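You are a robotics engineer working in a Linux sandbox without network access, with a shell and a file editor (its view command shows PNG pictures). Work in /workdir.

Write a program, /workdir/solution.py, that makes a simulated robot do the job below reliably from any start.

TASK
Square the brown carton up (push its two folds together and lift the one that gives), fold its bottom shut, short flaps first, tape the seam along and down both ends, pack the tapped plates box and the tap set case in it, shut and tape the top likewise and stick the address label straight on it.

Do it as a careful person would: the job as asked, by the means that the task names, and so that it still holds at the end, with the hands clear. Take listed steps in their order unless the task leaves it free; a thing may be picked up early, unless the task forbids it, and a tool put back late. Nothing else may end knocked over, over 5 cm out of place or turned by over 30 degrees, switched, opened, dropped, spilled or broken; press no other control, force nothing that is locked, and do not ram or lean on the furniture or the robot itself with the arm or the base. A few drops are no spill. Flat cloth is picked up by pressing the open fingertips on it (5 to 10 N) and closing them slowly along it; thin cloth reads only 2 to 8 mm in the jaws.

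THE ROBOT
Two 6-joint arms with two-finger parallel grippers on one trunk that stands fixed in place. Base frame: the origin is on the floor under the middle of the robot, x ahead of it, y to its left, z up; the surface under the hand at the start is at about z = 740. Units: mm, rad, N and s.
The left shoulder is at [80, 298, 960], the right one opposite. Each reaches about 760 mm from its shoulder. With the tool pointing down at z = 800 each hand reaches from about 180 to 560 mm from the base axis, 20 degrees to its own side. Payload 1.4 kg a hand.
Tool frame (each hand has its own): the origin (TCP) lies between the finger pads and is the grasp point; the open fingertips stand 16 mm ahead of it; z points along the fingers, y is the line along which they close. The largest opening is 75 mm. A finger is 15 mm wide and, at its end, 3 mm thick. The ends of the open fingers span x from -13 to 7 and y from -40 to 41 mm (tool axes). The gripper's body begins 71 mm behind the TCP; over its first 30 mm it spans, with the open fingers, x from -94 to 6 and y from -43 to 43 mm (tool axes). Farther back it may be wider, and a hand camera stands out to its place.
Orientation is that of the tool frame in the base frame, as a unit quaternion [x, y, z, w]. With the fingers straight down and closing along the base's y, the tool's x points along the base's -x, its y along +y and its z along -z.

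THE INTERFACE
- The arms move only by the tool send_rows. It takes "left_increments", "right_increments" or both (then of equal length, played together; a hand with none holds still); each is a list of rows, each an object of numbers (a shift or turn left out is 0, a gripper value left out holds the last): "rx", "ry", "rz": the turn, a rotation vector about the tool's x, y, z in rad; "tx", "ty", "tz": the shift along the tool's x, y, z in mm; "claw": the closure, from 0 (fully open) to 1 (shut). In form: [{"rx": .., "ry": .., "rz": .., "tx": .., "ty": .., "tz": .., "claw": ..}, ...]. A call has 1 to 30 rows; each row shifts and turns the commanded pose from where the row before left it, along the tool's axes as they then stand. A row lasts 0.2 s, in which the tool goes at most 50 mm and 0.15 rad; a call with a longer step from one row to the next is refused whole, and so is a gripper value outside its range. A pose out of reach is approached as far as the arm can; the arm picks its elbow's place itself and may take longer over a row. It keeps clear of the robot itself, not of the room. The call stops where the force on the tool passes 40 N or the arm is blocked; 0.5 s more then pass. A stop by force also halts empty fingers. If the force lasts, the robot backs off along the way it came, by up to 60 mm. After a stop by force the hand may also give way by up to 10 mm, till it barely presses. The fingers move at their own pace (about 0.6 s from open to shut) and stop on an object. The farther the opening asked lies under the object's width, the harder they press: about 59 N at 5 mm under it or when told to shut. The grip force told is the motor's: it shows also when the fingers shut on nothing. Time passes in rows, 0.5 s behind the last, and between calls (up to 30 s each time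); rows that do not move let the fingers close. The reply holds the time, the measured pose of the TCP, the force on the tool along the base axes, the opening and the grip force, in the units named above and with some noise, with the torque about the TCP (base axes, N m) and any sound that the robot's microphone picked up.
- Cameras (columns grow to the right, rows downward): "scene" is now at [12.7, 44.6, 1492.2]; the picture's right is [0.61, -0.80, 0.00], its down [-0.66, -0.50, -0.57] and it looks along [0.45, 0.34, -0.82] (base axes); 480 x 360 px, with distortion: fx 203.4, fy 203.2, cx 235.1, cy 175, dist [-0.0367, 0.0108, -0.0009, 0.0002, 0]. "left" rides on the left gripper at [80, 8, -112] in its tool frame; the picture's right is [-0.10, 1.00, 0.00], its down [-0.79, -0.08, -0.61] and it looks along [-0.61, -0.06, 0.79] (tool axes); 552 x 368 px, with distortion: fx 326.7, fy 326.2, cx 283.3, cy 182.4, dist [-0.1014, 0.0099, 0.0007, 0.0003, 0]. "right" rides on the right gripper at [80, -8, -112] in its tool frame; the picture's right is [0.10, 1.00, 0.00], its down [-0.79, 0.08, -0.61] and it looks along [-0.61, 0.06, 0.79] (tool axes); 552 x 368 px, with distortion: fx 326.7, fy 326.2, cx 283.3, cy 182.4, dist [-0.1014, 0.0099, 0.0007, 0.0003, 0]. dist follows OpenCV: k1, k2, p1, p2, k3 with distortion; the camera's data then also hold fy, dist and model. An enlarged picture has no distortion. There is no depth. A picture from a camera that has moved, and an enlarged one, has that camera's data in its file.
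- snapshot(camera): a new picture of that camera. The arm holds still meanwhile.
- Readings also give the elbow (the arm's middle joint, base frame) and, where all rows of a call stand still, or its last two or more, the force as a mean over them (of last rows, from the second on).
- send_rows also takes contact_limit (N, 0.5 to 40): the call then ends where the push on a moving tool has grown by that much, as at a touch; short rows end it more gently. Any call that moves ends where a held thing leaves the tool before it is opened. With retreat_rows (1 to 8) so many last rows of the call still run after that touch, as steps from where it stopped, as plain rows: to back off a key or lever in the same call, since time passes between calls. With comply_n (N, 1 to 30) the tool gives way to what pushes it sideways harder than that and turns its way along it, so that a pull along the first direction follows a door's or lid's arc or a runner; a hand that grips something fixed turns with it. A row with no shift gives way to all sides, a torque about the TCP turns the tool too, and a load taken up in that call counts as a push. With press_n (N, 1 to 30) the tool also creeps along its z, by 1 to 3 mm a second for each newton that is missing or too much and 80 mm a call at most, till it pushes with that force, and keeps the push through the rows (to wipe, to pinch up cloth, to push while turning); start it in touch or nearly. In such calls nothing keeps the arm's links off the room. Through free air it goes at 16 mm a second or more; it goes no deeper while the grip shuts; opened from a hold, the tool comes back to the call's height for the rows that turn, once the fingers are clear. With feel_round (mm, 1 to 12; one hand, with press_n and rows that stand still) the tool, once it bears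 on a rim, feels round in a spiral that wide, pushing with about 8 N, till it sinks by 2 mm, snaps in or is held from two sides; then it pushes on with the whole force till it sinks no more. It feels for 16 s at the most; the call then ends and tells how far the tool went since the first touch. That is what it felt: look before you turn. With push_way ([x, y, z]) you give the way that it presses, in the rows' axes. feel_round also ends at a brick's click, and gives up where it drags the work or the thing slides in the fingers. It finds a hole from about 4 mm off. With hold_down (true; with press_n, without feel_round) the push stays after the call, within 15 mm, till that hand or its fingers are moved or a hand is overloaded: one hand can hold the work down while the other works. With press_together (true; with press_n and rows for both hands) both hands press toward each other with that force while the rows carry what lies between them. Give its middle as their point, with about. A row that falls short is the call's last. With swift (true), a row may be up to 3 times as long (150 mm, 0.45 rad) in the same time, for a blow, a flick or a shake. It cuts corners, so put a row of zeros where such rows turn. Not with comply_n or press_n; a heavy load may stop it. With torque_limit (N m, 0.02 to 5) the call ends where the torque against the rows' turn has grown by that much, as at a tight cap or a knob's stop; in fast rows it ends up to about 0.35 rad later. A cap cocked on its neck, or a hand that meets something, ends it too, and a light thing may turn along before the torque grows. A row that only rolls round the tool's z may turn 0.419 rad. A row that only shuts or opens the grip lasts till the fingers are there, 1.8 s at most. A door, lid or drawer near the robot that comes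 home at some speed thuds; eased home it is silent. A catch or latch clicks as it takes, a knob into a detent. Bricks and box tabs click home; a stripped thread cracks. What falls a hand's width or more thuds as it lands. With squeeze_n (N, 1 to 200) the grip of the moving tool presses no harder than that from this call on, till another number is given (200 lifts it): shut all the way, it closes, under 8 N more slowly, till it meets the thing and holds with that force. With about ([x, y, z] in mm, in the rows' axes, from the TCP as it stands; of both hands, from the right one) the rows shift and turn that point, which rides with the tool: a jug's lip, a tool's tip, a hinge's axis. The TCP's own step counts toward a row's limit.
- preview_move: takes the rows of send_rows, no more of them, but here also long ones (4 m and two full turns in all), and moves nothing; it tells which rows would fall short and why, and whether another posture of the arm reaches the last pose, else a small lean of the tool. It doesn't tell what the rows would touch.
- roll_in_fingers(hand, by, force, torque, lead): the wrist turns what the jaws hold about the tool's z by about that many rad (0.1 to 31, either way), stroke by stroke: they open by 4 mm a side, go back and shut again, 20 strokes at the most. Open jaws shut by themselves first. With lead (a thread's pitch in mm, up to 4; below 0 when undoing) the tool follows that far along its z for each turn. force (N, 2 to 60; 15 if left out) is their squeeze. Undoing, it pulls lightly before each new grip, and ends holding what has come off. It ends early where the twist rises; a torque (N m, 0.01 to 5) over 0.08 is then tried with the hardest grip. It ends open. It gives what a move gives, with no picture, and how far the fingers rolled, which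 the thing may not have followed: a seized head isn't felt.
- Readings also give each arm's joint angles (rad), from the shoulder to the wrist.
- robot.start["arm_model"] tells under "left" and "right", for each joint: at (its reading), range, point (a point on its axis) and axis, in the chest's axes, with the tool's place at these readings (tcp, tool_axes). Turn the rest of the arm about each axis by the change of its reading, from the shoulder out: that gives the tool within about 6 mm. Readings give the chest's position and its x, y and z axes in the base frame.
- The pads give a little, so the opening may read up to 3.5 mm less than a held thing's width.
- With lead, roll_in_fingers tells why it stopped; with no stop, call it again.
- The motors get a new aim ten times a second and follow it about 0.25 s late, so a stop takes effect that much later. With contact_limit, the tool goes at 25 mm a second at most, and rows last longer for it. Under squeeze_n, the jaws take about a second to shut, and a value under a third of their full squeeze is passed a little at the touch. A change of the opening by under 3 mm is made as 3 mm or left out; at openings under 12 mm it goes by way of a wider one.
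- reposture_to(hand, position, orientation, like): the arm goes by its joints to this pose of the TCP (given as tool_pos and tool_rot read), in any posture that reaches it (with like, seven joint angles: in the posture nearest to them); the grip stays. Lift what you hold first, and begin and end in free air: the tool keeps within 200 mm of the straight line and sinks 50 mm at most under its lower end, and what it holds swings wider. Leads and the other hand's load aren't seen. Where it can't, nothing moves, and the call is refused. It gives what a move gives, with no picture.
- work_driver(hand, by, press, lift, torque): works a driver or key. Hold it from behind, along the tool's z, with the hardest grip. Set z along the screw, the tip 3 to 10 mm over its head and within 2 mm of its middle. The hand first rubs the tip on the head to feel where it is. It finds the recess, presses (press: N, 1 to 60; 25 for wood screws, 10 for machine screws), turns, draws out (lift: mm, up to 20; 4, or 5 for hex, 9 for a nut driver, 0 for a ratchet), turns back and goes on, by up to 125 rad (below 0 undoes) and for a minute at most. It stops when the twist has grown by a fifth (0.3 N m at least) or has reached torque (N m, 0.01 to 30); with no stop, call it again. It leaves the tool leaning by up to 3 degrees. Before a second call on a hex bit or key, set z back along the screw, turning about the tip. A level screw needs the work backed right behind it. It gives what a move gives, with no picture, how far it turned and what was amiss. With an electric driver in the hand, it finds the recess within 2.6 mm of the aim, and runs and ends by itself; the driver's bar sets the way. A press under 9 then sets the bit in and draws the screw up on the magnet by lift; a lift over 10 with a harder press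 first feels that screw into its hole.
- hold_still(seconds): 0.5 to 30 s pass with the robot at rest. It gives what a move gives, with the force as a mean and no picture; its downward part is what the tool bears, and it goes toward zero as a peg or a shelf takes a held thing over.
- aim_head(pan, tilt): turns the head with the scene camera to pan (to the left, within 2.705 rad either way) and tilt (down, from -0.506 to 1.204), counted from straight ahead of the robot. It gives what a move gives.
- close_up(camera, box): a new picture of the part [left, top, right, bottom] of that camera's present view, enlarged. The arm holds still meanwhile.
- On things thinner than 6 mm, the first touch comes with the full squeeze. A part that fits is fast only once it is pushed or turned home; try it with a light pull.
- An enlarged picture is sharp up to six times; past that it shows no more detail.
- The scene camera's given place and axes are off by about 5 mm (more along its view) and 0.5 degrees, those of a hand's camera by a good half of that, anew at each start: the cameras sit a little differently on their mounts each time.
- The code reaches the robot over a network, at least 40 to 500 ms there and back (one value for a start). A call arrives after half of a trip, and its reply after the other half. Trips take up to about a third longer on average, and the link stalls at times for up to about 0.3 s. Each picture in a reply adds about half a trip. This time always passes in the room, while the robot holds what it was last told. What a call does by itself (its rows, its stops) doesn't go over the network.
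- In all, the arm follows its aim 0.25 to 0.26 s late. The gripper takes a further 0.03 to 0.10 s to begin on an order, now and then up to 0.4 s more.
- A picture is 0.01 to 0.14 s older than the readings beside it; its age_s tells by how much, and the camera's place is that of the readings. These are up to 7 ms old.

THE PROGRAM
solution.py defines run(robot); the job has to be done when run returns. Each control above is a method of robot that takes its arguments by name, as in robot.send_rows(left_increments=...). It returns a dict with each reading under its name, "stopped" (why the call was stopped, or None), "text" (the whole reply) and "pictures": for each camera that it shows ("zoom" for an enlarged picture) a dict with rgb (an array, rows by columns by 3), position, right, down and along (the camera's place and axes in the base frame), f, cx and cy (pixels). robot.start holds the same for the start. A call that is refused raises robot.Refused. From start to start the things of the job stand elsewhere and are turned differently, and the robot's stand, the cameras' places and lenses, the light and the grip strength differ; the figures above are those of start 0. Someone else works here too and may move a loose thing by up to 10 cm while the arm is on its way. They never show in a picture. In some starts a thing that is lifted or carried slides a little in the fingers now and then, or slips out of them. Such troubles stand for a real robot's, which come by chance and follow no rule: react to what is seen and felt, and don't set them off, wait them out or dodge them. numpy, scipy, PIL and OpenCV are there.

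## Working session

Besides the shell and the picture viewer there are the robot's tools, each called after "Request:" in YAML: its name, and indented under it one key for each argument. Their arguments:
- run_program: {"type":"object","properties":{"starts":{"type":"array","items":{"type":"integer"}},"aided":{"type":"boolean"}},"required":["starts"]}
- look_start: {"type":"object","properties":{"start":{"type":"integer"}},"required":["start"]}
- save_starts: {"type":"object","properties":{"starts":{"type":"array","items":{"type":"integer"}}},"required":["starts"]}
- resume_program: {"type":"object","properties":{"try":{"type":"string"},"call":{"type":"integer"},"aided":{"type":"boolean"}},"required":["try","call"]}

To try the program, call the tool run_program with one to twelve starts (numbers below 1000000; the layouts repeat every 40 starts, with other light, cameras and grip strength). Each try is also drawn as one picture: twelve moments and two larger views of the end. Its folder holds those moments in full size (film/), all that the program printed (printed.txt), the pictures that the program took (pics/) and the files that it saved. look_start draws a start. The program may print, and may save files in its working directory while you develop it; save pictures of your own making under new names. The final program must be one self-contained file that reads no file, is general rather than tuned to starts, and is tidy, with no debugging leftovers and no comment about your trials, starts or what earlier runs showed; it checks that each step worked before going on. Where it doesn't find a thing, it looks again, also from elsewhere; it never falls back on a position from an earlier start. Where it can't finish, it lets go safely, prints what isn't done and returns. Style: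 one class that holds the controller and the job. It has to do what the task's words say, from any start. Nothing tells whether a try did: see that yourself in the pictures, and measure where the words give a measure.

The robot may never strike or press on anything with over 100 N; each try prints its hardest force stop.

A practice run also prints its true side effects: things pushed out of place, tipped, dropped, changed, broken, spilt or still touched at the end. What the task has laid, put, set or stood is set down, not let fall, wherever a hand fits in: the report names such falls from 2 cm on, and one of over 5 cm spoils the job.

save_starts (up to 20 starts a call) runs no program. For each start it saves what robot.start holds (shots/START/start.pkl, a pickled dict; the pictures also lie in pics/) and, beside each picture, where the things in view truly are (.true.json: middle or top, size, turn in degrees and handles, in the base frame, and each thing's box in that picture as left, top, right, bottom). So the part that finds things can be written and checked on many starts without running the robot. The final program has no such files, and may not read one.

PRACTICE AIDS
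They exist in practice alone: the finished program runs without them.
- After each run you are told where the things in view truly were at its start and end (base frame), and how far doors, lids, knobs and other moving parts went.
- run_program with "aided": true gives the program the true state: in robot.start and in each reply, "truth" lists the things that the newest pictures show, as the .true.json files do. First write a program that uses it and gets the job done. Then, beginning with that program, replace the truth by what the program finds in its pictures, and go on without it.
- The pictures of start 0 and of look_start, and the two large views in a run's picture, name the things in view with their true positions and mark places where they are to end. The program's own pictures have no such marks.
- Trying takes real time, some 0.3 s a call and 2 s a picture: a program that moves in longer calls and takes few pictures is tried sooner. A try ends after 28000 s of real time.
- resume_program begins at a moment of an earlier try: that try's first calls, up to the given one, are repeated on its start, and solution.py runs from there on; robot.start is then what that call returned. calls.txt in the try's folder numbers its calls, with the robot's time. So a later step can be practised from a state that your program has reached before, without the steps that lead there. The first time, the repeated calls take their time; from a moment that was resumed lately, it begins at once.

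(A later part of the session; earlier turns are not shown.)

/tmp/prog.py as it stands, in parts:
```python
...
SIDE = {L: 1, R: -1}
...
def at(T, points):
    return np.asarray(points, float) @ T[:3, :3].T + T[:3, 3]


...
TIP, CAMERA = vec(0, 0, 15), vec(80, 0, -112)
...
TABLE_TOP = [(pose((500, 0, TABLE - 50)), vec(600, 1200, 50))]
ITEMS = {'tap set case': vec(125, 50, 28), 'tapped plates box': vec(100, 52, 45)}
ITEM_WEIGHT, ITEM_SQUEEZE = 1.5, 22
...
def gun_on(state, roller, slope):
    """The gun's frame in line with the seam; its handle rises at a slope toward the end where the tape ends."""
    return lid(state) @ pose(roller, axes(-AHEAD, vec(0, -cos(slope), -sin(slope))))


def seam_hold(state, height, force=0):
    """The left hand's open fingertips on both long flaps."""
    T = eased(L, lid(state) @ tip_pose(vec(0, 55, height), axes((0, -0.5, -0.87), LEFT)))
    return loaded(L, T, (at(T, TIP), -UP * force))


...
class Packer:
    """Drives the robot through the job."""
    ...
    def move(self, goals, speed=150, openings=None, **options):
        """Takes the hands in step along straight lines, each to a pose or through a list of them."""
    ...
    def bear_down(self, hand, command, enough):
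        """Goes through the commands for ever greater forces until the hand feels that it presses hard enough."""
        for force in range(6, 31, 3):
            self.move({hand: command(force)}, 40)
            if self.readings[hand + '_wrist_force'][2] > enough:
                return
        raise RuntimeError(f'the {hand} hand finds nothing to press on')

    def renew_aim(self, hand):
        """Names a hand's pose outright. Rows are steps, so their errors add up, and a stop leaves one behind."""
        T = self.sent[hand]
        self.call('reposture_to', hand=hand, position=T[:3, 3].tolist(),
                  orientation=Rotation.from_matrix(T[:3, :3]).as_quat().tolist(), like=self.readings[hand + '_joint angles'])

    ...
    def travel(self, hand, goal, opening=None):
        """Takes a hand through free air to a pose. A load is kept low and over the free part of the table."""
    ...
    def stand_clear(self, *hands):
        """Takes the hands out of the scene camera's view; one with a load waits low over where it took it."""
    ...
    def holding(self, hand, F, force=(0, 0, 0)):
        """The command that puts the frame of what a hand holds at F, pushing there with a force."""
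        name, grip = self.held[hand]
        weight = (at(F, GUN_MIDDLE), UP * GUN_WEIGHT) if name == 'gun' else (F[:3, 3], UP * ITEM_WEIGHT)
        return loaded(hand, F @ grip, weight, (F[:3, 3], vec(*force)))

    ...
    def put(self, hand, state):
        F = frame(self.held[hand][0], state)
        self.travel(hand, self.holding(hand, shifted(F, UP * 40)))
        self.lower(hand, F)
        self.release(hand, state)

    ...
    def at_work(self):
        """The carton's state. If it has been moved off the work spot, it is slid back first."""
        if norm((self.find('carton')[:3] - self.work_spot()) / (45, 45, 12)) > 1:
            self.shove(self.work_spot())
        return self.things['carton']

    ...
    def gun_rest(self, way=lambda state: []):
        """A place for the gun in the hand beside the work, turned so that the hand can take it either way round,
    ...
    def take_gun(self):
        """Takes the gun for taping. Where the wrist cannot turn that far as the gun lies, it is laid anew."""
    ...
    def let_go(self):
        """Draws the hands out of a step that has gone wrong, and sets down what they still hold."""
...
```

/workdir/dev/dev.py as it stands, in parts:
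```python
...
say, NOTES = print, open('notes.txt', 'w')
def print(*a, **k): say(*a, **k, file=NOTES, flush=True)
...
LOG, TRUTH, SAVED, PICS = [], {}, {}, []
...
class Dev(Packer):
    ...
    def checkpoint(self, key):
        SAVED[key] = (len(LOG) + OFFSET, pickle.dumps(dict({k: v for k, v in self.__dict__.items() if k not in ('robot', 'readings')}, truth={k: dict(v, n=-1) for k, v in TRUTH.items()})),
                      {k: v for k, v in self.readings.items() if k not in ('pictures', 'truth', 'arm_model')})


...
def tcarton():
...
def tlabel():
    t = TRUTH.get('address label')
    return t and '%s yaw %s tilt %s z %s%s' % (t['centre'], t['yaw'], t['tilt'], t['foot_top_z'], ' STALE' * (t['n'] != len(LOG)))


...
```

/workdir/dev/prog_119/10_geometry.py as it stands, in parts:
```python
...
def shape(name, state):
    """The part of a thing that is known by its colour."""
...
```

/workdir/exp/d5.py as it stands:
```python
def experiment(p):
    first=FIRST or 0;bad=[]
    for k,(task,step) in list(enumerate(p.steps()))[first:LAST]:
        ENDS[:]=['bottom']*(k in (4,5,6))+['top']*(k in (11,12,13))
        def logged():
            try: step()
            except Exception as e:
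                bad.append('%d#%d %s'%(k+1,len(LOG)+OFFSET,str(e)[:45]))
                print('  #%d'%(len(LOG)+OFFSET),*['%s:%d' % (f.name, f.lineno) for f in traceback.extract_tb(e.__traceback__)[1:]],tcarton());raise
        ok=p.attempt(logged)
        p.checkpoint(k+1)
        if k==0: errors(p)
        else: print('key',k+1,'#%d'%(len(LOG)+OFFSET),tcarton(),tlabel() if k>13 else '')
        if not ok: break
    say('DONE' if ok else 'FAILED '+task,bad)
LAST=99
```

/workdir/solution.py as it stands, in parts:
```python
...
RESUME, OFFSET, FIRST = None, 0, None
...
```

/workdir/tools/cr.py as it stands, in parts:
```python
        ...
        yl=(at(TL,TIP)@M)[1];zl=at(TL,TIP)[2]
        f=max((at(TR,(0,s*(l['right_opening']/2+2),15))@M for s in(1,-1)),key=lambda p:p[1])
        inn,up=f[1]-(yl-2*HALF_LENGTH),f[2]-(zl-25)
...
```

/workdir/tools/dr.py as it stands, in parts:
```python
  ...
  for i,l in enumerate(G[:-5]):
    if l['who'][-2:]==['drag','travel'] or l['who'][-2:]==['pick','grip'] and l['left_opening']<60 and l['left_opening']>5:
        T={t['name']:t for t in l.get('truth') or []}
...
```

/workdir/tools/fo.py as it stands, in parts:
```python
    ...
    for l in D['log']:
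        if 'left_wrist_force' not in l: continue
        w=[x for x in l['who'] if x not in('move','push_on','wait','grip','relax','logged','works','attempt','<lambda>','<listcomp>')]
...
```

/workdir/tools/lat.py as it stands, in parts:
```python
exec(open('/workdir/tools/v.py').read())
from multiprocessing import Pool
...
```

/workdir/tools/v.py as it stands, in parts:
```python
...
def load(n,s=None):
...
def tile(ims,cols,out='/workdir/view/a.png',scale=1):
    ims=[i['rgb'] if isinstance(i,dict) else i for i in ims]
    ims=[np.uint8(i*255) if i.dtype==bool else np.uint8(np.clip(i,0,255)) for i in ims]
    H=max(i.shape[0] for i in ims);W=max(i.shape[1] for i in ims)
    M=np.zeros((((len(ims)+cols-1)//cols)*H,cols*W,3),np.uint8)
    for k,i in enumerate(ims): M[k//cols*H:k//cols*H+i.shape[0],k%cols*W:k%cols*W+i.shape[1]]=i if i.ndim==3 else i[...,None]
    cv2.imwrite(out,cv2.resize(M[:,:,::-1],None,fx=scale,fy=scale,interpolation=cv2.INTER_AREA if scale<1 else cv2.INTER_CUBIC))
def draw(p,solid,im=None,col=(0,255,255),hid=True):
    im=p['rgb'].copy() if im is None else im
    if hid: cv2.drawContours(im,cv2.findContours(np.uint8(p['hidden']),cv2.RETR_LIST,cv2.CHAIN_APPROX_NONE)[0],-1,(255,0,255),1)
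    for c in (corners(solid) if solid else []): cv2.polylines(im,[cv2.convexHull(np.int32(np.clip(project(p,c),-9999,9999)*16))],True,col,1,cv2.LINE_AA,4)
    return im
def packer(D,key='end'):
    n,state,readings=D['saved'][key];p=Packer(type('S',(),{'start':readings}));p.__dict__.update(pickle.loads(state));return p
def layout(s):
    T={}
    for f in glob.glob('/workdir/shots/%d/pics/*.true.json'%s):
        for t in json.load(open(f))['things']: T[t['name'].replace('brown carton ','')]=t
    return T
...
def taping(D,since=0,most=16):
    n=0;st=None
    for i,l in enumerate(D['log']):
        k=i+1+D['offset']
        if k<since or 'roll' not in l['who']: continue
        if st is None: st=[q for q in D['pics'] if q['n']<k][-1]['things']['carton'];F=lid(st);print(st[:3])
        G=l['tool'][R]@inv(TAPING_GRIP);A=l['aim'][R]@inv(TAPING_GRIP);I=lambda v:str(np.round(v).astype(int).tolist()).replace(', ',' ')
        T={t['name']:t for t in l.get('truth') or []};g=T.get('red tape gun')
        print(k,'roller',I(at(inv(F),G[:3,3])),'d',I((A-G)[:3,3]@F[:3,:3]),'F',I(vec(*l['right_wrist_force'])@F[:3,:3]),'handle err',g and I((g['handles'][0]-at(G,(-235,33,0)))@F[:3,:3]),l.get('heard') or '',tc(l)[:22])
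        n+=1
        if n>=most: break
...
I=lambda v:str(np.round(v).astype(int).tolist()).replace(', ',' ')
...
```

```bash
cd /workdir && cat > /tmp/a.py <<'E'
exec(open('/workdir/tools/v.py').read())
D=load(119,142)
for k in range(493,522):
    l=D['log'][k-1];T={t['name'].replace('brown carton ',''):t for t in l.get('truth') or []}
    b=T.get('tapped plates box')
    print(k,l['control'][:9],'>'.join(l['who'][-3:-1]),I(at(l['tool'][L],TIP)),I(l.get('left_wrist_force',[])),l.get('left_opening'),b and (b['centre'],b['yaw'],b.get('tilt')),l['stopped'] and l['stopped'][:40])
E
python3 /tmp/a.py; ./show approach still_there play travel
```

```text
493 close_up view>picture [261 488 993] [] None ([363.0, 497.0, 762.0], -180.0, 0) None
494 close_up view>picture [261 488 993] [] None ([363.0, 497.0, 762.0], -180.0, 0) None
495 close_up view>picture [261 488 993] [] None ([363.0, 497.0, 762.0], -180.0, 0) None
496 close_up view>picture [261 488 993] [] None ([363.0, 497.0, 762.0], -180.0, 0) None
497 close_up view>picture [261 488 993] [] None ([363.0, 497.0, 762.0], -180.0, 0) None
498 close_up view>picture [261 488 993] [] None ([363.0, 497.0, 762.0], -180.0, 0) None
499 close_up view>picture [261 488 993] [] None ([363.0, 497.0, 762.0], -180.0, 0) None
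500 send_rows pick>approach [318 500 846] [0 0 0] 74.8 ([363.0, 497.0, 762.0], -180.0, 0) None
501 snapshot still_there>picture [318 500 846] [] None ([363.0, 497.0, 762.0], -180.0, 0) None
502 send_rows pack>pick [347 500 786] [-1 0 0] 71.8 ([344.0, 436.0, 762.0], 177.0, 0) stopped in row 8 (left hand): the force 
503 send_rows let_go>relax [347 500 786] [0 0 -1] 71.8 ([344.0, 436.0, 762.0], 177.0, 0) None
504 send_rows works>let_go [347 500 786] [-1 0 -1] 71.8 ([344.0, 436.0, 762.0], 177.0, 0) None
505 send_rows let_go>relax [347 500 786] [0 0 0] 71.8 ([344.0, 436.0, 762.0], 177.0, 0) None
506 send_rows works>let_go [347 500 785] [0 0 0] 74.8 ([344.0, 436.0, 762.0], 177.0, 0) None
507 send_rows works>let_go [347 500 785] [0 0 -1] 74.8 ([344.0, 436.0, 762.0], 177.0, 0) None
508 send_rows let_go>stand_clear [347 500 785] [0 0 0] 74.8 ([344.0, 436.0, 762.0], 177.0, 0) None
509 reposture let_go>stand_clear [347 500 785] [0 0 0] 74.8 ([344.0, 436.0, 762.0], 177.0, 0) None
510 send_rows works>let_go [346 500 833] [-1 0 0] 74.8 ([344.0, 436.0, 762.0], 177.0, 0) None
511 send_rows let_go>stand_clear [263 489 991] [1 1 0] 74.8 ([344.0, 436.0, 762.0], 177.0, 0) None
512 reposture let_go>stand_clear [263 488 992] [0 0 0] 74.8 ([344.0, 436.0, 762.0], 177.0, 0) None
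513 close_up view>picture [263 488 992] [] None ([344.0, 436.0, 762.0], 177.0, 0) None
514 close_up view>picture [263 488 992] [] None ([344.0, 436.0, 762.0], 177.0, 0) None
515 close_up view>picture [263 488 992] [] None ([344.0, 436.0, 762.0], 177.0, 0) None
516 close_up view>picture [263 488 992] [] None ([344.0, 436.0, 762.0], 177.0, 0) None
517 close_up view>picture [263 488 992] [] None ([344.0, 436.0, 762.0], 177.0, 0) None
518 close_up view>picture [263 488 992] [] None ([344.0, 436.0, 762.0], 177.0, 0) None
519 close_up view>picture [263 488 992] [] None ([344.0, 436.0, 762.0], 177.0, 0) None
520 close_up view>picture [263 488 992] [] None ([344.0, 436.0, 762.0], 177.0, 0) None
521 close_up view>picture [263 488 992] [] None ([344.0, 436.0, 762.0], 177.0, 0) None
    def approach(self, name, plan, opening, camera='scene'):
        """Takes hands to the poses that a plan gives for a thing's state, and anew if it is moved meanwhile.
        Where it cannot be told with the hands there, a second clear look at the same place decides."""
        confirmed = False
        for _ in range(4):
            state = self.things[name]
            for hand, T in plan(state).items():
                self.travel(hand, eased(hand, T), opening)
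            if self.still_there(name, camera) or confirmed:
                return self.things[name]
            confirmed = norm((self.find(name) - state)[:3]) < 5
        raise RuntimeError(f'the {name} does not stay where it is seen')

    def still_there(self, name, camera='scene'):
        """Whether a thing is where it was last seen. A hand's camera also sharpens that place."""
        before = self.things[name]
        picture = self.view(corners(shape(name, before))) if camera == 'scene' else self.picture(camera)
        state, fit = self.spot(name, picture, before, (12, 12, 8))
        if fit < 0.75 or norm((state - before)[:3] * (1, 1, 1.5)) > 10:
            return False
        if camera != 'scene':
            self.things[name] = state
        return True

    def play(self, paths, openings=None, **options):
        """Sends each hand through its poses, one a row."""
        for first in range(0, max(map(len, paths.values())), 30):
            arguments, sent = {}, dict(self.sent)
            for hand, path in paths.items():
                rows = arguments[hand + '_increments'] = []
                for T in path[first:first + 30]:
                    goal = self.motors(hand, T)
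                    step = inv(sent[hand]) @ goal
                    rows.append(dict(zip(('rx', 'ry', 'rz', 'tx', 'ty', 'tz'), np.r_[rotvec(step), step[:3, 3]].tolist())))
                    if openings and hand in openings:
                        rows[-1]['claw'] = float(np.clip(1 - openings[hand] / 75, 0, 1))
                    sent[hand] = goal
            reply = self.call('send_rows', **arguments, **options)
            self.sent = sent
            if 'held thing left' in str(reply['stopped']):
                self.held.pop(L if 'left hand' in reply['stopped'] else R, None)
            if reply['stopped'] or 'out of reach' in reply['text']:
                self.sent.update({hand: self.read_pose(hand) for hand in (SIDE if reply['stopped'] else paths)})
                raise RuntimeError(reply['stopped'] or 'a pose was out of reach')

    def travel(self, hand, goal, opening=None):
        """Takes a hand through free air to a pose. A load is kept low and over the free part of the table."""
        def risk(way):
            line = np.array([self.load(hand, q)[:, :3].mean(0) for a, b in zip(way, way[1:]) for q in np.linspace(a, b, 8)])
            x, y, z = line[1:].T
            astray = np.maximum.reduce([self.edge + 50 - x, -340 - y, (x - 440) * (y > 50), 0 * x])
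            return norm(np.diff(line, axis=0)) @ (z - TABLE + 3 * astray)

        ways = self.routes(hand, goal, max(self.opening(hand), opening or 0))
        way = min(itertools.islice(ways, 8), key=risk, default=None) if hand in self.held else next(ways, None)
        if way is None:
            raise RuntimeError(f'the {hand} hand finds no free way')
        path = []
        for a, b in zip(way, way[1:]):
            fine = [fk(hand, q) for q in np.linspace(a, b, 21)]
            steps = [inv(A) @ B for A, B in zip(fine, fine[1:])]
            count = 1 + int(20 * max(max(norm(D[:3, 3]) / 42, norm(rotvec(D)) / 0.13) for D in steps))
            path += [fk(hand, q) for q in np.linspace(a, b, count + 1)]
        self.play({hand: path}, None if opening is None else {hand: opening})
```

```bash
cd /workdir && ./show relax renew_aim stand_clear room slack eased obstacles bulk gun_frame gun_solid on_edge; cat runs/119_start138/printed.txt | tail -3 | cut -c1-600; cat > /tmp/a.py <<'E'
exec(open('/workdir/tools/v.py').read())
D=load(119,138)
for k in list(range(644,656))+[705,len(D['log'])]:
    l=D['log'][k-1];T={t['name'].replace('brown carton ',''):t for t in l.get('truth') or []}
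    b=T.get('red tape gun')
    print(k,l['control'][:9],'>'.join(l['who'][-3:-1]),I(at(l['tool'][R],TIP)),l.get('right_opening'),b and (b['centre'],b['yaw'],b.get('tilt'),b['handles'],b['foot_top_z']),l['stopped'] and l['stopped'][:60])
p=packer(D);print(p.things,p.gun_home)
E
python3 /tmp/a.py
```

```text
    def relax(self, *hands):
        self.move({hand: self.tool(hand) for hand in hands}, speed=80)

    def renew_aim(self, hand):
        """Names a hand's pose outright. Rows are steps, so their errors add up, and a stop leaves one behind."""
        T = self.sent[hand]
        self.call('reposture_to', hand=hand, position=T[:3, 3].tolist(),
                  orientation=Rotation.from_matrix(T[:3, :3]).as_quat().tolist(), like=self.readings[hand + '_joint angles'])

    def stand_clear(self, *hands):
        """Takes the hands out of the scene camera's view; one with a load waits low over where it took it."""
        for hand in hands or SIDE:
            goal = self.lifted[hand] if hand in self.held else fk(hand, vec(0.75 * SIDE[hand], -0.05, 1.75, 1.2, 0, 0))
            if norm(goal[:3, 3] - self.aim(hand)[:3, 3]) > 30:
                self.travel(hand, goal)
                if hand not in self.held:
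                    self.renew_aim(hand)

    def room(self, hand, poses, opening, solid):
        """How well a hand gets through poses: its least gap from a solid, cut where a joint nears its end."""
        slack = min(self.slack(hand, T) for T in poses)
        if slack < 0:
            return slack - 100
        return min(2 * slack, min(gap(self.balls(hand, T, opening), solid) for T in poses))

        def room(station):
            return min(min(self.room(hand, [T], 0, self.obstacles('carton')), T[0, 3] - self.edge - 5, 15)
                       for place in np.linspace(self.things['carton'], spot, 3)
                       for hand, T in edge_holds(place, station, 10, 0).items())

        def room(place):
            grips = wall_grip(at(on_table(place), (-60, 0, HALF_WIDTH)), place[2], -40, 35)
            return min(*(self.room(hand, [T], 0, self.obstacles('carton')) for hand, T in grips.items()),
                       place[0] - self.edge - 35, 10)

        def room(grip):
            poses = [near(state, grip, *by) for by in ((0, 0), (30, 8), (70, 100))]
            return min(self.room(L, poses, 30, self.obstacles('label') + TABLE_TOP), 14)

    def slack(self, hand, T):
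        """How many degrees the nearest joint is from its end at a pose."""
        q = ik(hand, inv(stand(hand, self.errors)) @ T) - np.radians(self.errors[hand + ' joints'])
        return np.degrees(min((q - JOINT_LOW).min(), (JOINT_HIGH - q).min(), q[2] - FOREARM_BEND - 0.2)) - 1

def eased(hand, T, tip=TIP):
    """The pose, leant outward about a fingertip as far as the arm needs to reach it in comfort."""
    point = at(T, tip)
    side = unit(cross(point - base(hand), UP))
    for lean in range(60):
        leant = tip_pose(point, turn(side * lean) @ T[:3, :3], tip)
        q = ik(hand, leant)
        if q[2] > 0.7 and q[3] < 1.42:
            break
    return leant

    def obstacles(self, *but):
        return ROBOT + sum((bulk(name, state) for name, state in self.things.items() if name not in but), [])

def bulk(name, state):
    """The room that a thing takes, with its feeder or stand."""
    if name == 'gun':
        return placed(gun_frame(state), GUN_HANDLE + GUN_HEAD)
    if name == 'label':
        return shape(name, state) + [(on_table(state) @ pose((26, 0, 37)), vec(59, 60, 37))]
    if name == 'leaflet':
        return [(leaflet_frame(state) @ pose((0, 0, -40)), vec(150, 210, 41))]
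    return shape(name, state)

def gun_frame(state):
    """For the gun on the table; its state gives the middle of the tape roll, and goes on with its roll."""
    nose, height = GUN_RESTS[state[ROLL]]
    return on_table(state, height) @ pose(rot=ry(-nose) @ rx(state[ROLL])) @ pose(-TAPE_ROLL)

def on_edge(state):
    return abs(state[ROLL]) == 90

FAILED put the tape gun back ['14#650 stopped in row 6 (right hand): the held thing', '17#903 the gun does not come to lie right', '17#1081 the gun does not come to lie right', '17#1275 the gun does not come to lie right', '17#1469 the gun does not come to lie right', '17#1679 the gun does not come to lie right', '17#1905 the gun does not come to lie right']
644 send_rows run_tape>roll [246 98 934] 21.8 ([270.0, 68.0, 912.0], -35.0, 90, [[210.0, 110.0, 973.0]], [754.0, 1070.0]) None
645 send_rows run_tape>roll [223 114 1051] 21.8 ([247.0, 83.0, 1025.0], -36.0, 90, [[193.0, 123.0, 1092.0]], [863.0, 1187.0]) None
646 send_rows tape>run_tape [223 114 1051] 21.8 ([247.0, 83.0, 1025.0], -36.0, 90, [[193.0, 123.0, 1092.0]], [863.0, 1187.0]) None
647 send_rows run_tape>stand_clear [223 114 1051] 21.8 ([247.0, 83.0, 1025.0], -36.0, 90, [[193.0, 123.0, 1092.0]], [863.0, 1187.0]) None
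648 reposture run_tape>stand_clear [223 114 1051] 21.8 ([247.0, 83.0, 1025.0], -36.0, 90, [[193.0, 123.0, 1092.0]], [863.0, 1187.0]) None
649 send_rows tape>put [522 -200 1057] 21.8 ([503.0, -232.0, 1027.0], -110.0, 83, [[515.0, -182.0, 1107.0]], [859.0, 1195.0]) None
650 send_rows tape>put [525 -294 990] 0.0 ([668.0, -428.0, 794.0], 141.0, 89, [[742.0, -488.0, 786.0]], [693.0, 895.0]) stopped in row 6 (right hand): the held thing left the tool;
651 send_rows let_go>relax [525 -294 990] 0.0 ([692.0, -445.0, 789.0], 139.0, 90, [[763.0, -506.0, 772.0]], [676.0, 903.0]) None
652 send_rows works>let_go [525 -294 989] 7.9 ([692.0, -445.0, 789.0], 139.0, 90, [[763.0, -506.0, 772.0]], [676.0, 903.0]) None
653 send_rows let_go>relax [525 -294 989] 7.9 ([692.0, -445.0, 789.0], 139.0, 90, [[763.0, -506.0, 772.0]], [676.0, 903.0]) None
654 send_rows works>let_go [525 -294 989] 7.9 ([692.0, -445.0, 789.0], 139.0, 90, [[763.0, -506.0, 772.0]], [676.0, 903.0]) None
655 send_rows works>let_go [524 -294 1040] 7.9 ([692.0, -445.0, 789.0], 139.0, 90, [[763.0, -506.0, 772.0]], [676.0, 903.0]) None
705 close_up view>picture [263 -490 993] None None None
1920 snapshot blind>picture [264 -492 1597] None None None
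{'leaflet': array([ 648.7, -128. ,    0.1]), 'label': array([626. , 169.8,  12.4]), 'carton': array([402.4, -35.8,  54.4,   0. ,   0. ,  90. ,  90. ,  90. ,  90. ,  90. ,  90. ,  90. ,  90. ]), 'gun': array([ 664.2, -420.9,  140.9,  -90. ])} [ 506.3 -391.1   14.2    0. ]
```

```bash
cd /workdir && ls runs/119_start138/film; cat > /tmp/a.py <<'E'
exec(open('/workdir/tools/v.py').read())
D=load(119,138)
P=[q for q in D['pics'] if 705<q['n']<903 and any(s[0]=='gun' and s[2]>.7 for s in q.get('spots',[]))]
print([q['n'] for q in P][:10])
ims=[draw(q,shape('gun',q['spots'][-1][1])) for q in P[:1]]
f=sorted(glob.glob('/workdir/runs/119_start138/film/*.png'))[-2]
ims.append(cv2.imread(f)[...,::-1])
tile(ims,2)
E
python3 /tmp/a.py; grep -n "^GUN\|^TAPE_ROLL\|^ROLLER\|^TABLE\|^ROBOT" -A1 prog/10_geometry.py
```

```text
00_0s.png
01_1645s.png
02_1741s.png
03_1843s.png
04_1886s.png
05_1946s.png
06_1968s.png
07_1997s.png
08_2016s.png
09_2050s.png
10_2065s.png
11_2095s.png
[727, 728, 729, 741, 742, 743, 770, 771, 772, 773]
19:TABLE = 740.0
20-AHEAD, LEFT, UP = np.eye(3)
--
249:ROBOT = [(pose((0, 0, 600)), vec(148, 400, 293)), (pose((-110, 0, 1200)), vec(110, 110, 400))]
250:TABLE_TOP = [(pose((500, 0, TABLE - 50)), vec(600, 1200, 50))]
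251-ITEMS = {'tap set case': vec(125, 50, 28), 'tapped plates box': vec(100, 52, 45)}
--
305:ROLLER, TAPE_ROLL, GUN_MIDDLE, GUN_WEIGHT = 12, vec(-109, 58, 0), vec(-120, 48, 0), 4.0
306:GUN_HANDLE = [(pose((-235, 33, 0)), vec(64, 11, 15))]
307:GUN_HUB = [(pose(TAPE_ROLL + UP * 25, rz(angle)), vec(35, 9.4, 0.5)) for angle in range(0, 180, 30)]
308-# Of a gun that lies upside down, its side plate leaves only these red parts in view.
309:GUN_UNDERSIDE = [(pose((-250, 33, 7)), vec(41, 11, 15))] + [
310-    (pose(TAPE_ROLL + (0, 14 + depth, -25)), vec(half, depth, 0.5)) for half, depth in ((31, 3), (24, 8), (11, 11))]
311:GUN_HEAD = ([(pose((-40, 25, 0)), vec(32, 22, 28)), (pose(), vec(12, 12, 27))]
312-            + [(pose(TAPE_ROLL, rz(angle)), vec(54, 22, 27)) for angle in range(0, 180, 45)])
--
314:GUN_RESTS = {0: (0, 29), 180: (0, 29), 90: (6.5, 57), -90: (21.5, 55)}
315-
```

View /workdir/view/a.png

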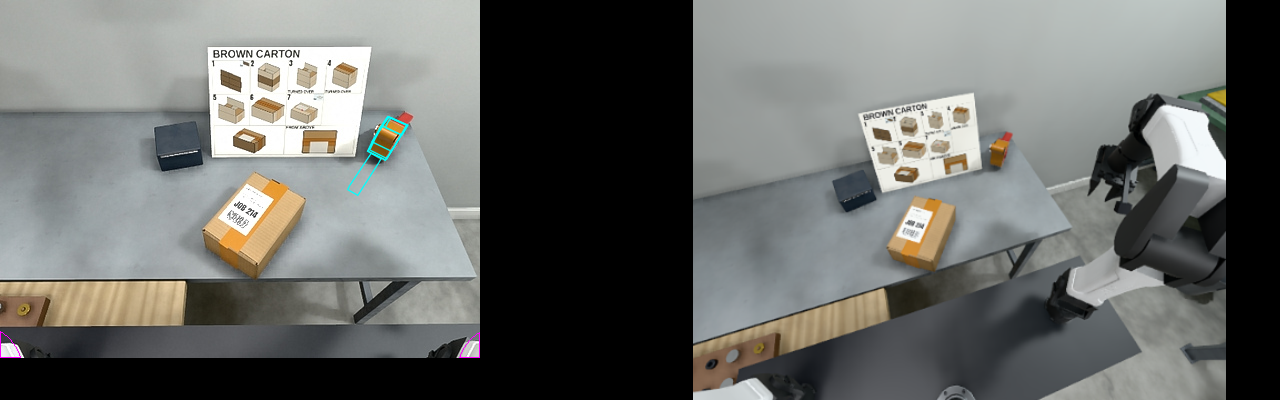

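```bash
cd /workdir && cat tools/slips.py | head -30; grep -l "right hand): the held thing" runs/*/notes.txt | tr '\n' ' '; grep -H "right hand): the held thing" runs/*/notes.txt | grep "\['" | grep -v "DONE\|FAILED" | cut -c1-110; cat exp/drop.py; ./show routes load
```

```text
exec(open('/workdir/tools/v.py').read())
for d in sorted(glob.glob('/workdir/runs/*')):
    if int(d.split('/')[-1][:3])<int(sys.argv[1]) or not os.path.exists(d+'/notes.txt') or 'held thing' not in open(d+'/notes.txt').read(): continue
    try: D=pickle.loads(zlib.decompress(open(d+'/log.pkl','rb').read()))
    except Exception: print(d,'no log',[l[:70] for l in open(d+'/notes.txt') if 'held thing' in l and '#' in l]);continue
    G=D['log']
    for i,l in enumerate(G):
        if 'held thing' in str(l['stopped']):
            h=L if 'left hand' in l['stopped'] else R;tip=at(l['tool'][h],TIP)
            c=[t for x in G[max(i-2,0):i] for t in x.get('truth') or [] if t['name'] in('red tape gun','tap set case','tapped plates box','address label','brown carton')]
            n=min(c,key=lambda t:norm(t['centre']-at(G[i-1]['tool'][h],TIP)))['name'] if c else None
            e=[t for x in G[i:i+20] for t in x.get('truth') or [] if t['name']==n]
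            print(d[14:],i+1+D['offset'],'t%d'%l['time_s'],l['who'][-3:-1],n and n[:7],I(tip),'->',e and (I(e[-1]['centre']),e[-1].get('yaw'),e[-1].get('tilt')))
runs/074_start3/notes.txt runs/077_start3/notes.txt runs/079_start12/notes.txt runs/081_start42/notes.txt runs/087_start57/notes.txt runs/095_start65/notes.txt runs/097_start100/notes.txt runs/100_start120/notes.txt runs/103_start117/notes.txt runs/103_start126/notes.txt runs/103_start127/notes.txt runs/116_start136/notes.txt runs/119_start138/notes.txt runs/119_start142/notes.txt runs/074_start3/notes.txt:  #412 ['run_tape', 'stand_clear', 'travel'] stopped in row 21 (right hand): the hel
runs/077_start3/notes.txt:  #321 ['tape', 'run_tape', 'travel'] stopped in row 5 (right hand): the held thing 
runs/079_start12/notes.txt:  #350 ['tape', 'run_tape', 'travel'] stopped in row 7 (right hand): the held thing
runs/079_start12/notes.txt:  #557 ['tape', 'run_tape', 'travel'] stopped in row 20 (right hand): the held thin
runs/081_start42/notes.txt:  #398 ['tape', 'run_tape', 'travel'] stopped in row 12 (right hand): the held thin
runs/087_start57/notes.txt:  #552 ['tape', 'run_tape', 'travel'] stopped in row 5 (right hand): the held thing
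runs/095_start65/notes.txt:  #348 ['run_tape', 'approach', 'travel'] stopped in row 1 (right hand): the held t
runs/097_start100/notes.txt:  #380 ['tape', 'run_tape', 'travel'] stopped in row 23 (right hand): the held thi
runs/100_start120/notes.txt:  #634 ['tape', 'put', 'travel'] stopped in row 17 (right hand): the held thing le
runs/103_start117/notes.txt:  #404 ['tape', 'put', 'travel'] stopped in row 9 (right hand): the held thing lef
runs/103_start126/notes.txt:  #356 ['tape', 'run_tape', 'travel'] stopped in row 9 (right hand): the held thin
runs/103_start127/notes.txt:  #691 ['return_gun', 'put', 'travel'] stopped in row 1 (right hand): the held thi
runs/116_start136/notes.txt:  #332 ['take_gun', 'put', 'travel'] stopped in row 1 (right hand): the held thing
runs/119_start138/notes.txt:  #650 ['tape', 'put', 'travel'] stopped in row 6 (right hand): the held thing lef
runs/119_start142/notes.txt:  #739 ['return_gun', 'pick', 'move'] stopped in row 3 (right hand): the held thin

DROPS=[]
_call=Dev.call
def call(self,control,**a):
    r=_call(self,control,**a)
    if DROPS and control=='send_rows' and LOG[-1]['who'][-len(DROPS[0][1]):]==DROPS[0][1]:
        DROPS[0][2]-=1
        if DROPS[0][2]==0:
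            h=DROPS.pop(0)[0]
            _call(self,'send_rows',**{h+'_increments':[{'claw':0}]*6})
            print('dropped',[(t['centre'],t['yaw'],t['tilt']) for t in LOG[-1].get('truth') or [] if 'gun' in t['name']])
            r=dict(r,text='');self.pending=h
    return r
Dev.call=call
def play(self,*a,**k):
    Packer.play(self,*a,**k)
    h=self.__dict__.pop('pending',None)
    if h: del self.held[h];raise RuntimeError('dropped on purpose')
Dev.play=play
    def routes(self, hand, goal, opening):
        """Yields lists of joint angles that lead a hand to a pose past all that is known, by few and short detours."""
        solid, other = self.obstacles() + TABLE_TOP, self.balls(OTHER[hand])

        def clearance(q):
            balls = np.vstack([arm_balls(hand, q, opening), self.load(hand, q)])
            return min(gap(balls, solid), (cdist(balls[:, :3], other[:, :3]) - balls[:, 3:] - other[:, 3]).min() - 20)

        def free(a, b):
            for q in np.linspace(a, b, 2 + int(abs(b - a) @ reach / 20)):
                if clearance(q) < min(22, *(near - 3 + abs(q - end) @ reach / 12 for end, near in ends)):
                    return False
            return True

        reach = vec(400, 400, 330, 240, 180, 100)
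        start, end = ik(hand, self.aim(hand)), ik(hand, goal)
        ends = [(start, clearance(start)), (end, clearance(end))]
        if free(start, end):
            yield [start, end]
            return
        trees = [[start]], [[end]]
        for attempt in range(1500):
            grown, met = trees[attempt % 2], trees[1 - attempt % 2]
            way = grown[int(len(grown) * self.random.random() ** 3)]
            via = way[-1] + self.random.normal(0, self.random.uniform(20, 130) / reach)
            via = np.clip(via, np.maximum(JOINT_LOW + 0.15, (-1.3, -0.4, 0.7, -2, -1.3, -3)), JOINT_HIGH - 0.2)
            if np.allclose(ik(hand, fk(hand, via)), via) and clearance(via) > 22 and free(way[-1], via):
                grown.append(way + [via])
                for rest in met[:1] + sorted(met[1:], key=lambda w: abs(w[-1] - via) @ reach)[:2]:
                    if free(via, rest[-1]):
                        yield (grown[-1] + rest[::-1])[::-1 if attempt % 2 else 1]

    def load(self, hand, q):
        if hand not in self.held:
            return np.zeros((0, 4))
        name, grip = self.held[hand]
        return np.pad(at(fk(hand, q) @ inv(grip), LOADS[name]), ((0, 0), (0, 1)))
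```

```bash
cd /workdir && cat dev/dev.py | sed -n 1,200p | cut -c1-220
```

```text
import base64, pickle, time, traceback, zlib
np.set_printoptions(precision=1, suppress=True, linewidth=200)
VERBOSE, ENDS = 0, []
say, NOTES = print, open('notes.txt', 'w')
def print(*a, **k): say(*a, **k, file=NOTES, flush=True)
KEEP = {}
LOG, TRUTH, SAVED, PICS = [], {}, {}, []


def note_truth(reply):
    for t in reply.get('truth') or []:
        TRUTH[t['name'].replace('brown carton ', '')] = dict(t, n=len(LOG))


class Dev(Packer):
    def call(self, control, **arguments):
        reply = super().call(control, **arguments)
        who = [f.name for f in traceback.extract_stack() if f.name not in ('call', 'play', 'run', '<module>')][-5:]
        LOG.append(dict({k: v for k, v in reply.items() if k != 'pictures'}, control=control, who=who,
                        tool={h: self.tool(h) for h in SIDE}, aim={h: self.aim(h) for h in SIDE}))
        note_truth(reply)
        if control in ('send_rows', 'hold_still'):
            extra = [l for l in reply['text'].split('\n') if not l.startswith(('time_s', 'left_', 'right_', 'chest', 'head p', 'stop', 'heard: rip', 'heard: snap')) and 'joints allow' not in l]
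            if extra or reply['stopped']:
                print('  #%d' % (len(LOG) + OFFSET), who[-3:], (reply['stopped'] or '')[:110], [e[:150] for e in extra])
        return reply

    def picture(self, camera, box=None):
        p = super().picture(camera, box)
        PICS.append(dict(p, camera=camera, n=len(LOG) + OFFSET, things={k: v.copy() for k, v in self.things.items()}, read={h: self.read_pose(h) for h in SIDE}, tool={h: self.tool(h) for h in SIDE}, truth=dict(TRUTH)))
        return p

    def spot(self, name, picture, middle, span, freedom=()):
        state, fit = super().spot(name, picture, middle, span, freedom)
        for q in PICS[::-1]:
            if q['rgb'] is picture['rgb']:
                q.setdefault('spots', []).append((name, state.copy(), fit, middle.copy(), span, freedom));break
        self.last_spot = state, fit
        return state, fit

    def still_there(self, name, camera='scene'):
        before = self.things[name]
        ok = super().still_there(name, camera)
        d = (self.last_spot[0] - before)[:3]
        if VERBOSE or not ok or norm(d) > 5 or self.last_spot[1] < .85: print('  there?', name[:6], camera, ok, d, '%.2f' % self.last_spot[1], 'pic', len(PICS) - 1)
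        return ok

    def checkpoint(self, key):
        SAVED[key] = (len(LOG) + OFFSET, pickle.dumps(dict({k: v for k, v in self.__dict__.items() if k not in ('robot', 'readings')}, truth={k: dict(v, n=-1) for k, v in TRUTH.items()})),
                      {k: v for k, v in self.readings.items() if k not in ('pictures', 'truth', 'arm_model')})


def tflaps(end):
    return [round(TRUTH.get(k + ' ' + end + ' flap', {}).get('now', -99)) for k in ('front', 'back', 'left', 'right')]


def tcarton():
    try:
        fresh = lambda k: TRUTH.get(k, {}).get('n') == len(LOG)
        a, b = ('left wall', 'right wall') if fresh('left wall') and fresh('right wall') else ('brown carton', 'back wall')
        wall = [abs(TRUTH[k]['now'] - 180 * (k[0] == 'b')) for k in ('left wall', 'right wall', 'back wall') if fresh(k)]
        c = TRUTH['brown carton']
        return '%s yaw %.0f tilt %.0f wall %s %s%s' % (np.add(TRUTH[a]['centre'], TRUTH[b]['centre']) / 2, wrapped(c['yaw'] + 90, 180), c['tilt'], wall[:1], ' '.join(str(tflaps(e)) for e in ENDS), ' STALE' * (not (fresh(
    except KeyError:
        return ''


def run(robot):
    p = Dev.__new__(Dev)
    if RESUME:
        state, readings = pickle.loads(zlib.decompress(base64.b64decode(RESUME)))
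        p.__init__(type('Start', (), {'start': {**readings, **robot.start}}))
        p.__dict__.update(pickle.loads(state), robot=robot)
    else:
        p.__init__(robot)
    if RESUME and p.pan is None: p.pan = 0
    if len(p.things.get('gun', ())) == 3: p.things['gun'] = np.r_[p.things['gun'], 0]
    for n in ITEMS:
        if len(p.things.get(n, ())) == 3: p.things[n] = np.r_[p.things[n], 0, 0, 0]
    if p.gun_home is not None and len(p.gun_home) == 3: p.gun_home = np.r_[p.gun_home, 0]
    if RESUME and p.misleading is None: p.misleading, p.edge = p.drawings, 290
    TRUTH.update(p.__dict__.pop('truth', {}))
    note_truth(robot.start)
    t0 = time.process_time()
    try:
        experiment(p)
    except Exception as e:
        say(*['%s:%d' % (f.name, f.lineno) for f in traceback.extract_tb(e.__traceback__)[1:]], repr(e)[:300])
    finally:
        p.checkpoint('end')
        try:
            blind(p)
        except Exception:
            pass
        print('calls', len(LOG), 'pics', len(PICS), 'cpu %.0f' % (time.process_time() - t0))
        for q in PICS:
            q['rgb'] = cv2.imencode('.jpg', np.uint8(q['rgb'][..., ::-1]), [1, 96, cv2.IMWRITE_JPEG_SAMPLING_FACTOR, cv2.IMWRITE_JPEG_SAMPLING_FACTOR_444])[1]
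        open('log.pkl', 'wb').write(zlib.compress(pickle.dumps(dict(log=LOG, saved=SAVED, pics=PICS, offset=OFFSET)), 1))


def tstate(name):
    T = TRUTH
    try:
        if name == 'carton':
            a, b = (vec(*T[k]['centre']) for k in ('brown carton', 'back wall'))
            return vec(*((a + b) / 2)[:2], T['brown carton']['yaw'] + 90)
        if name == 'gun':
            g = T['red tape gun']
            return vec(*(g['handles'][0] + rz(g['yaw']) @ vec(131, 24, 0))[:2], g['yaw'])
        t = T['address label' if name == 'label' else name]
        return vec(*t['centre'][:2], t['yaw'] + 90 * (name == 'label'))
    except KeyError:
        return np.full(3, np.nan)


def errors(p):
    for name in list(p.things)[1:]:
        e = p.things[name][:3] - tstate(name)
        print(name[:6], np.r_[e[:2], wrapped(e[2], 180)], end=' ')
    print()


def blind(p):
    p.picture('scene', [120, 90, 400, 300])
    for h in SIDE:
        if h not in p.held and 1 < p.opening(h) < 5: p.grip(h, 40)
        p.travel(h, fk(h, vec(0.75 * SIDE[h], -0.3, 1.2, -0.3, 0, 0)))
    p.call('aim_head', pan=0, tilt=-0.5); p.picture('scene')


def tlabel():
    t = TRUTH.get('address label')
    return t and '%s yaw %s tilt %s z %s%s' % (t['centre'], t['yaw'], t['tilt'], t['foot_top_z'], ' STALE' * (t['n'] != len(LOG)))


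def troll():
    """Angle of the carton's axis (top to bottom) over the level, from whichever parts are in view."""
    fresh = lambda k: TRUTH.get(k, {}).get('n') == len(LOG)
    for w in ('back', 'left', 'right', 'front'):
        ks = [k for k in (w + ' bottom flap', w + ' wall', w + ' top flap') if fresh(k) and ('wall' in k or abs(TRUTH[k]['now']) < 8)]
        if len(ks) > 1:
            d = np.subtract(TRUTH[ks[0]]['centre'], TRUTH[ks[-1]]['centre'])
            return 'roll %.0f' % bearing((-d[0], d[2]))
```

```bash
cd /workdir && cat > exp/d30.py <<'E'

LAST=7;ARM={};ROUNDS=5
_call,_experiment=Dev.call,experiment
def call(self,control,**a):
    key=ARM.get('hand','')+'_increments'
    if 'row' in ARM and key in a:
        rows=a[key];r=ARM['row']
        if r<len(rows):
            h=ARM['hand'];ARM.clear()
            reply=_call(self,control,**{key:rows[:r]+[dict(x,claw=0.1) for x in rows[r:r+2]]+[{}]*2})
            return dict(reply,stopped='(%s hand) held thing left on purpose'%h)
        ARM['row']-=len(rows)
    return _call(self,control,**a)
def play(self,paths,*a,**k):
    if ARM.get('hand') in paths and 'row' not in ARM: ARM['row']=int(ARM['part']*len(paths[ARM['hand']]))
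    try: Packer.play(self,paths,*a,**k)
    except RuntimeError as e:
        if 'purpose' in str(e):
            for h in SIDE: self.renew_aim(h)
        raise
Dev.call,Dev.play=call,play
def tgun():
    g=TRUTH['red tape gun'];return '%s y%d t%d'%(np.int32(g['centre']),g['yaw'],g['tilt'])+' STALE'*(g['n']!=len(LOG))
def tries(p,step,n=2):
    for _ in range(n):
        try: step();return True
        except RuntimeError as e:
            print('  #%d'%(len(LOG)+OFFSET),*['%s:%d' % (f.name, f.lineno) for f in traceback.extract_tb(e.__traceback__)[1:]],str(e)[:60])
            for _ in range(3):
                try: p.let_go();break
                except RuntimeError: pass
    return False
def experiment(p):
    if not str(FIRST).startswith('d'): _experiment(p)
    rng=np.random.default_rng(int(abs(p.things['leaflet'][0])*1000)+len(LOG));out=[]
    def ready(): p.stand_clear();p.at_work();p.take_gun()
    for k in range(ROUNDS+1):
        ok=tries(p,ready);out.append('ok' if ok else 'FAIL');print('ready',ok,'#%d'%(len(LOG)+OFFSET),tcarton())
        if not ok or k==ROUNDS: break
        leg,part=rng.integers(2),rng.random()
        def carry():
            state=p.things['carton']
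            if leg==0:
                p.travel(L,seam_hold(state,65),50);p.move({L:seam_hold(state,3,6)},40);p.bear_down(L,lambda force: seam_hold(state,3,force),20)
                ARM.update(hand=R,part=part);p.travel(R,p.holding(R,gun_on(state,(0,-134,0),96)))
            else:
                p.travel(R,p.holding(R,gun_on(state,(0,149,45),55)))
                ARM.update(hand=R,part=part);p.put(R,p.gun_rest())
        tries(p,carry,1);ARM.clear()
        out.append('| %d/%.1f %s'%(leg,part,tgun()));print('drop',k,'#%d'%(len(LOG)+OFFSET),out[-1],tcarton());p.checkpoint('d%d'%k)
    if ok: p.put(R,p.gun_rest());out.append(tries(p,p.return_gun))
    say(*out)
E
./build exp/d5.py exp/d30.py
```

```text
(no output)
```

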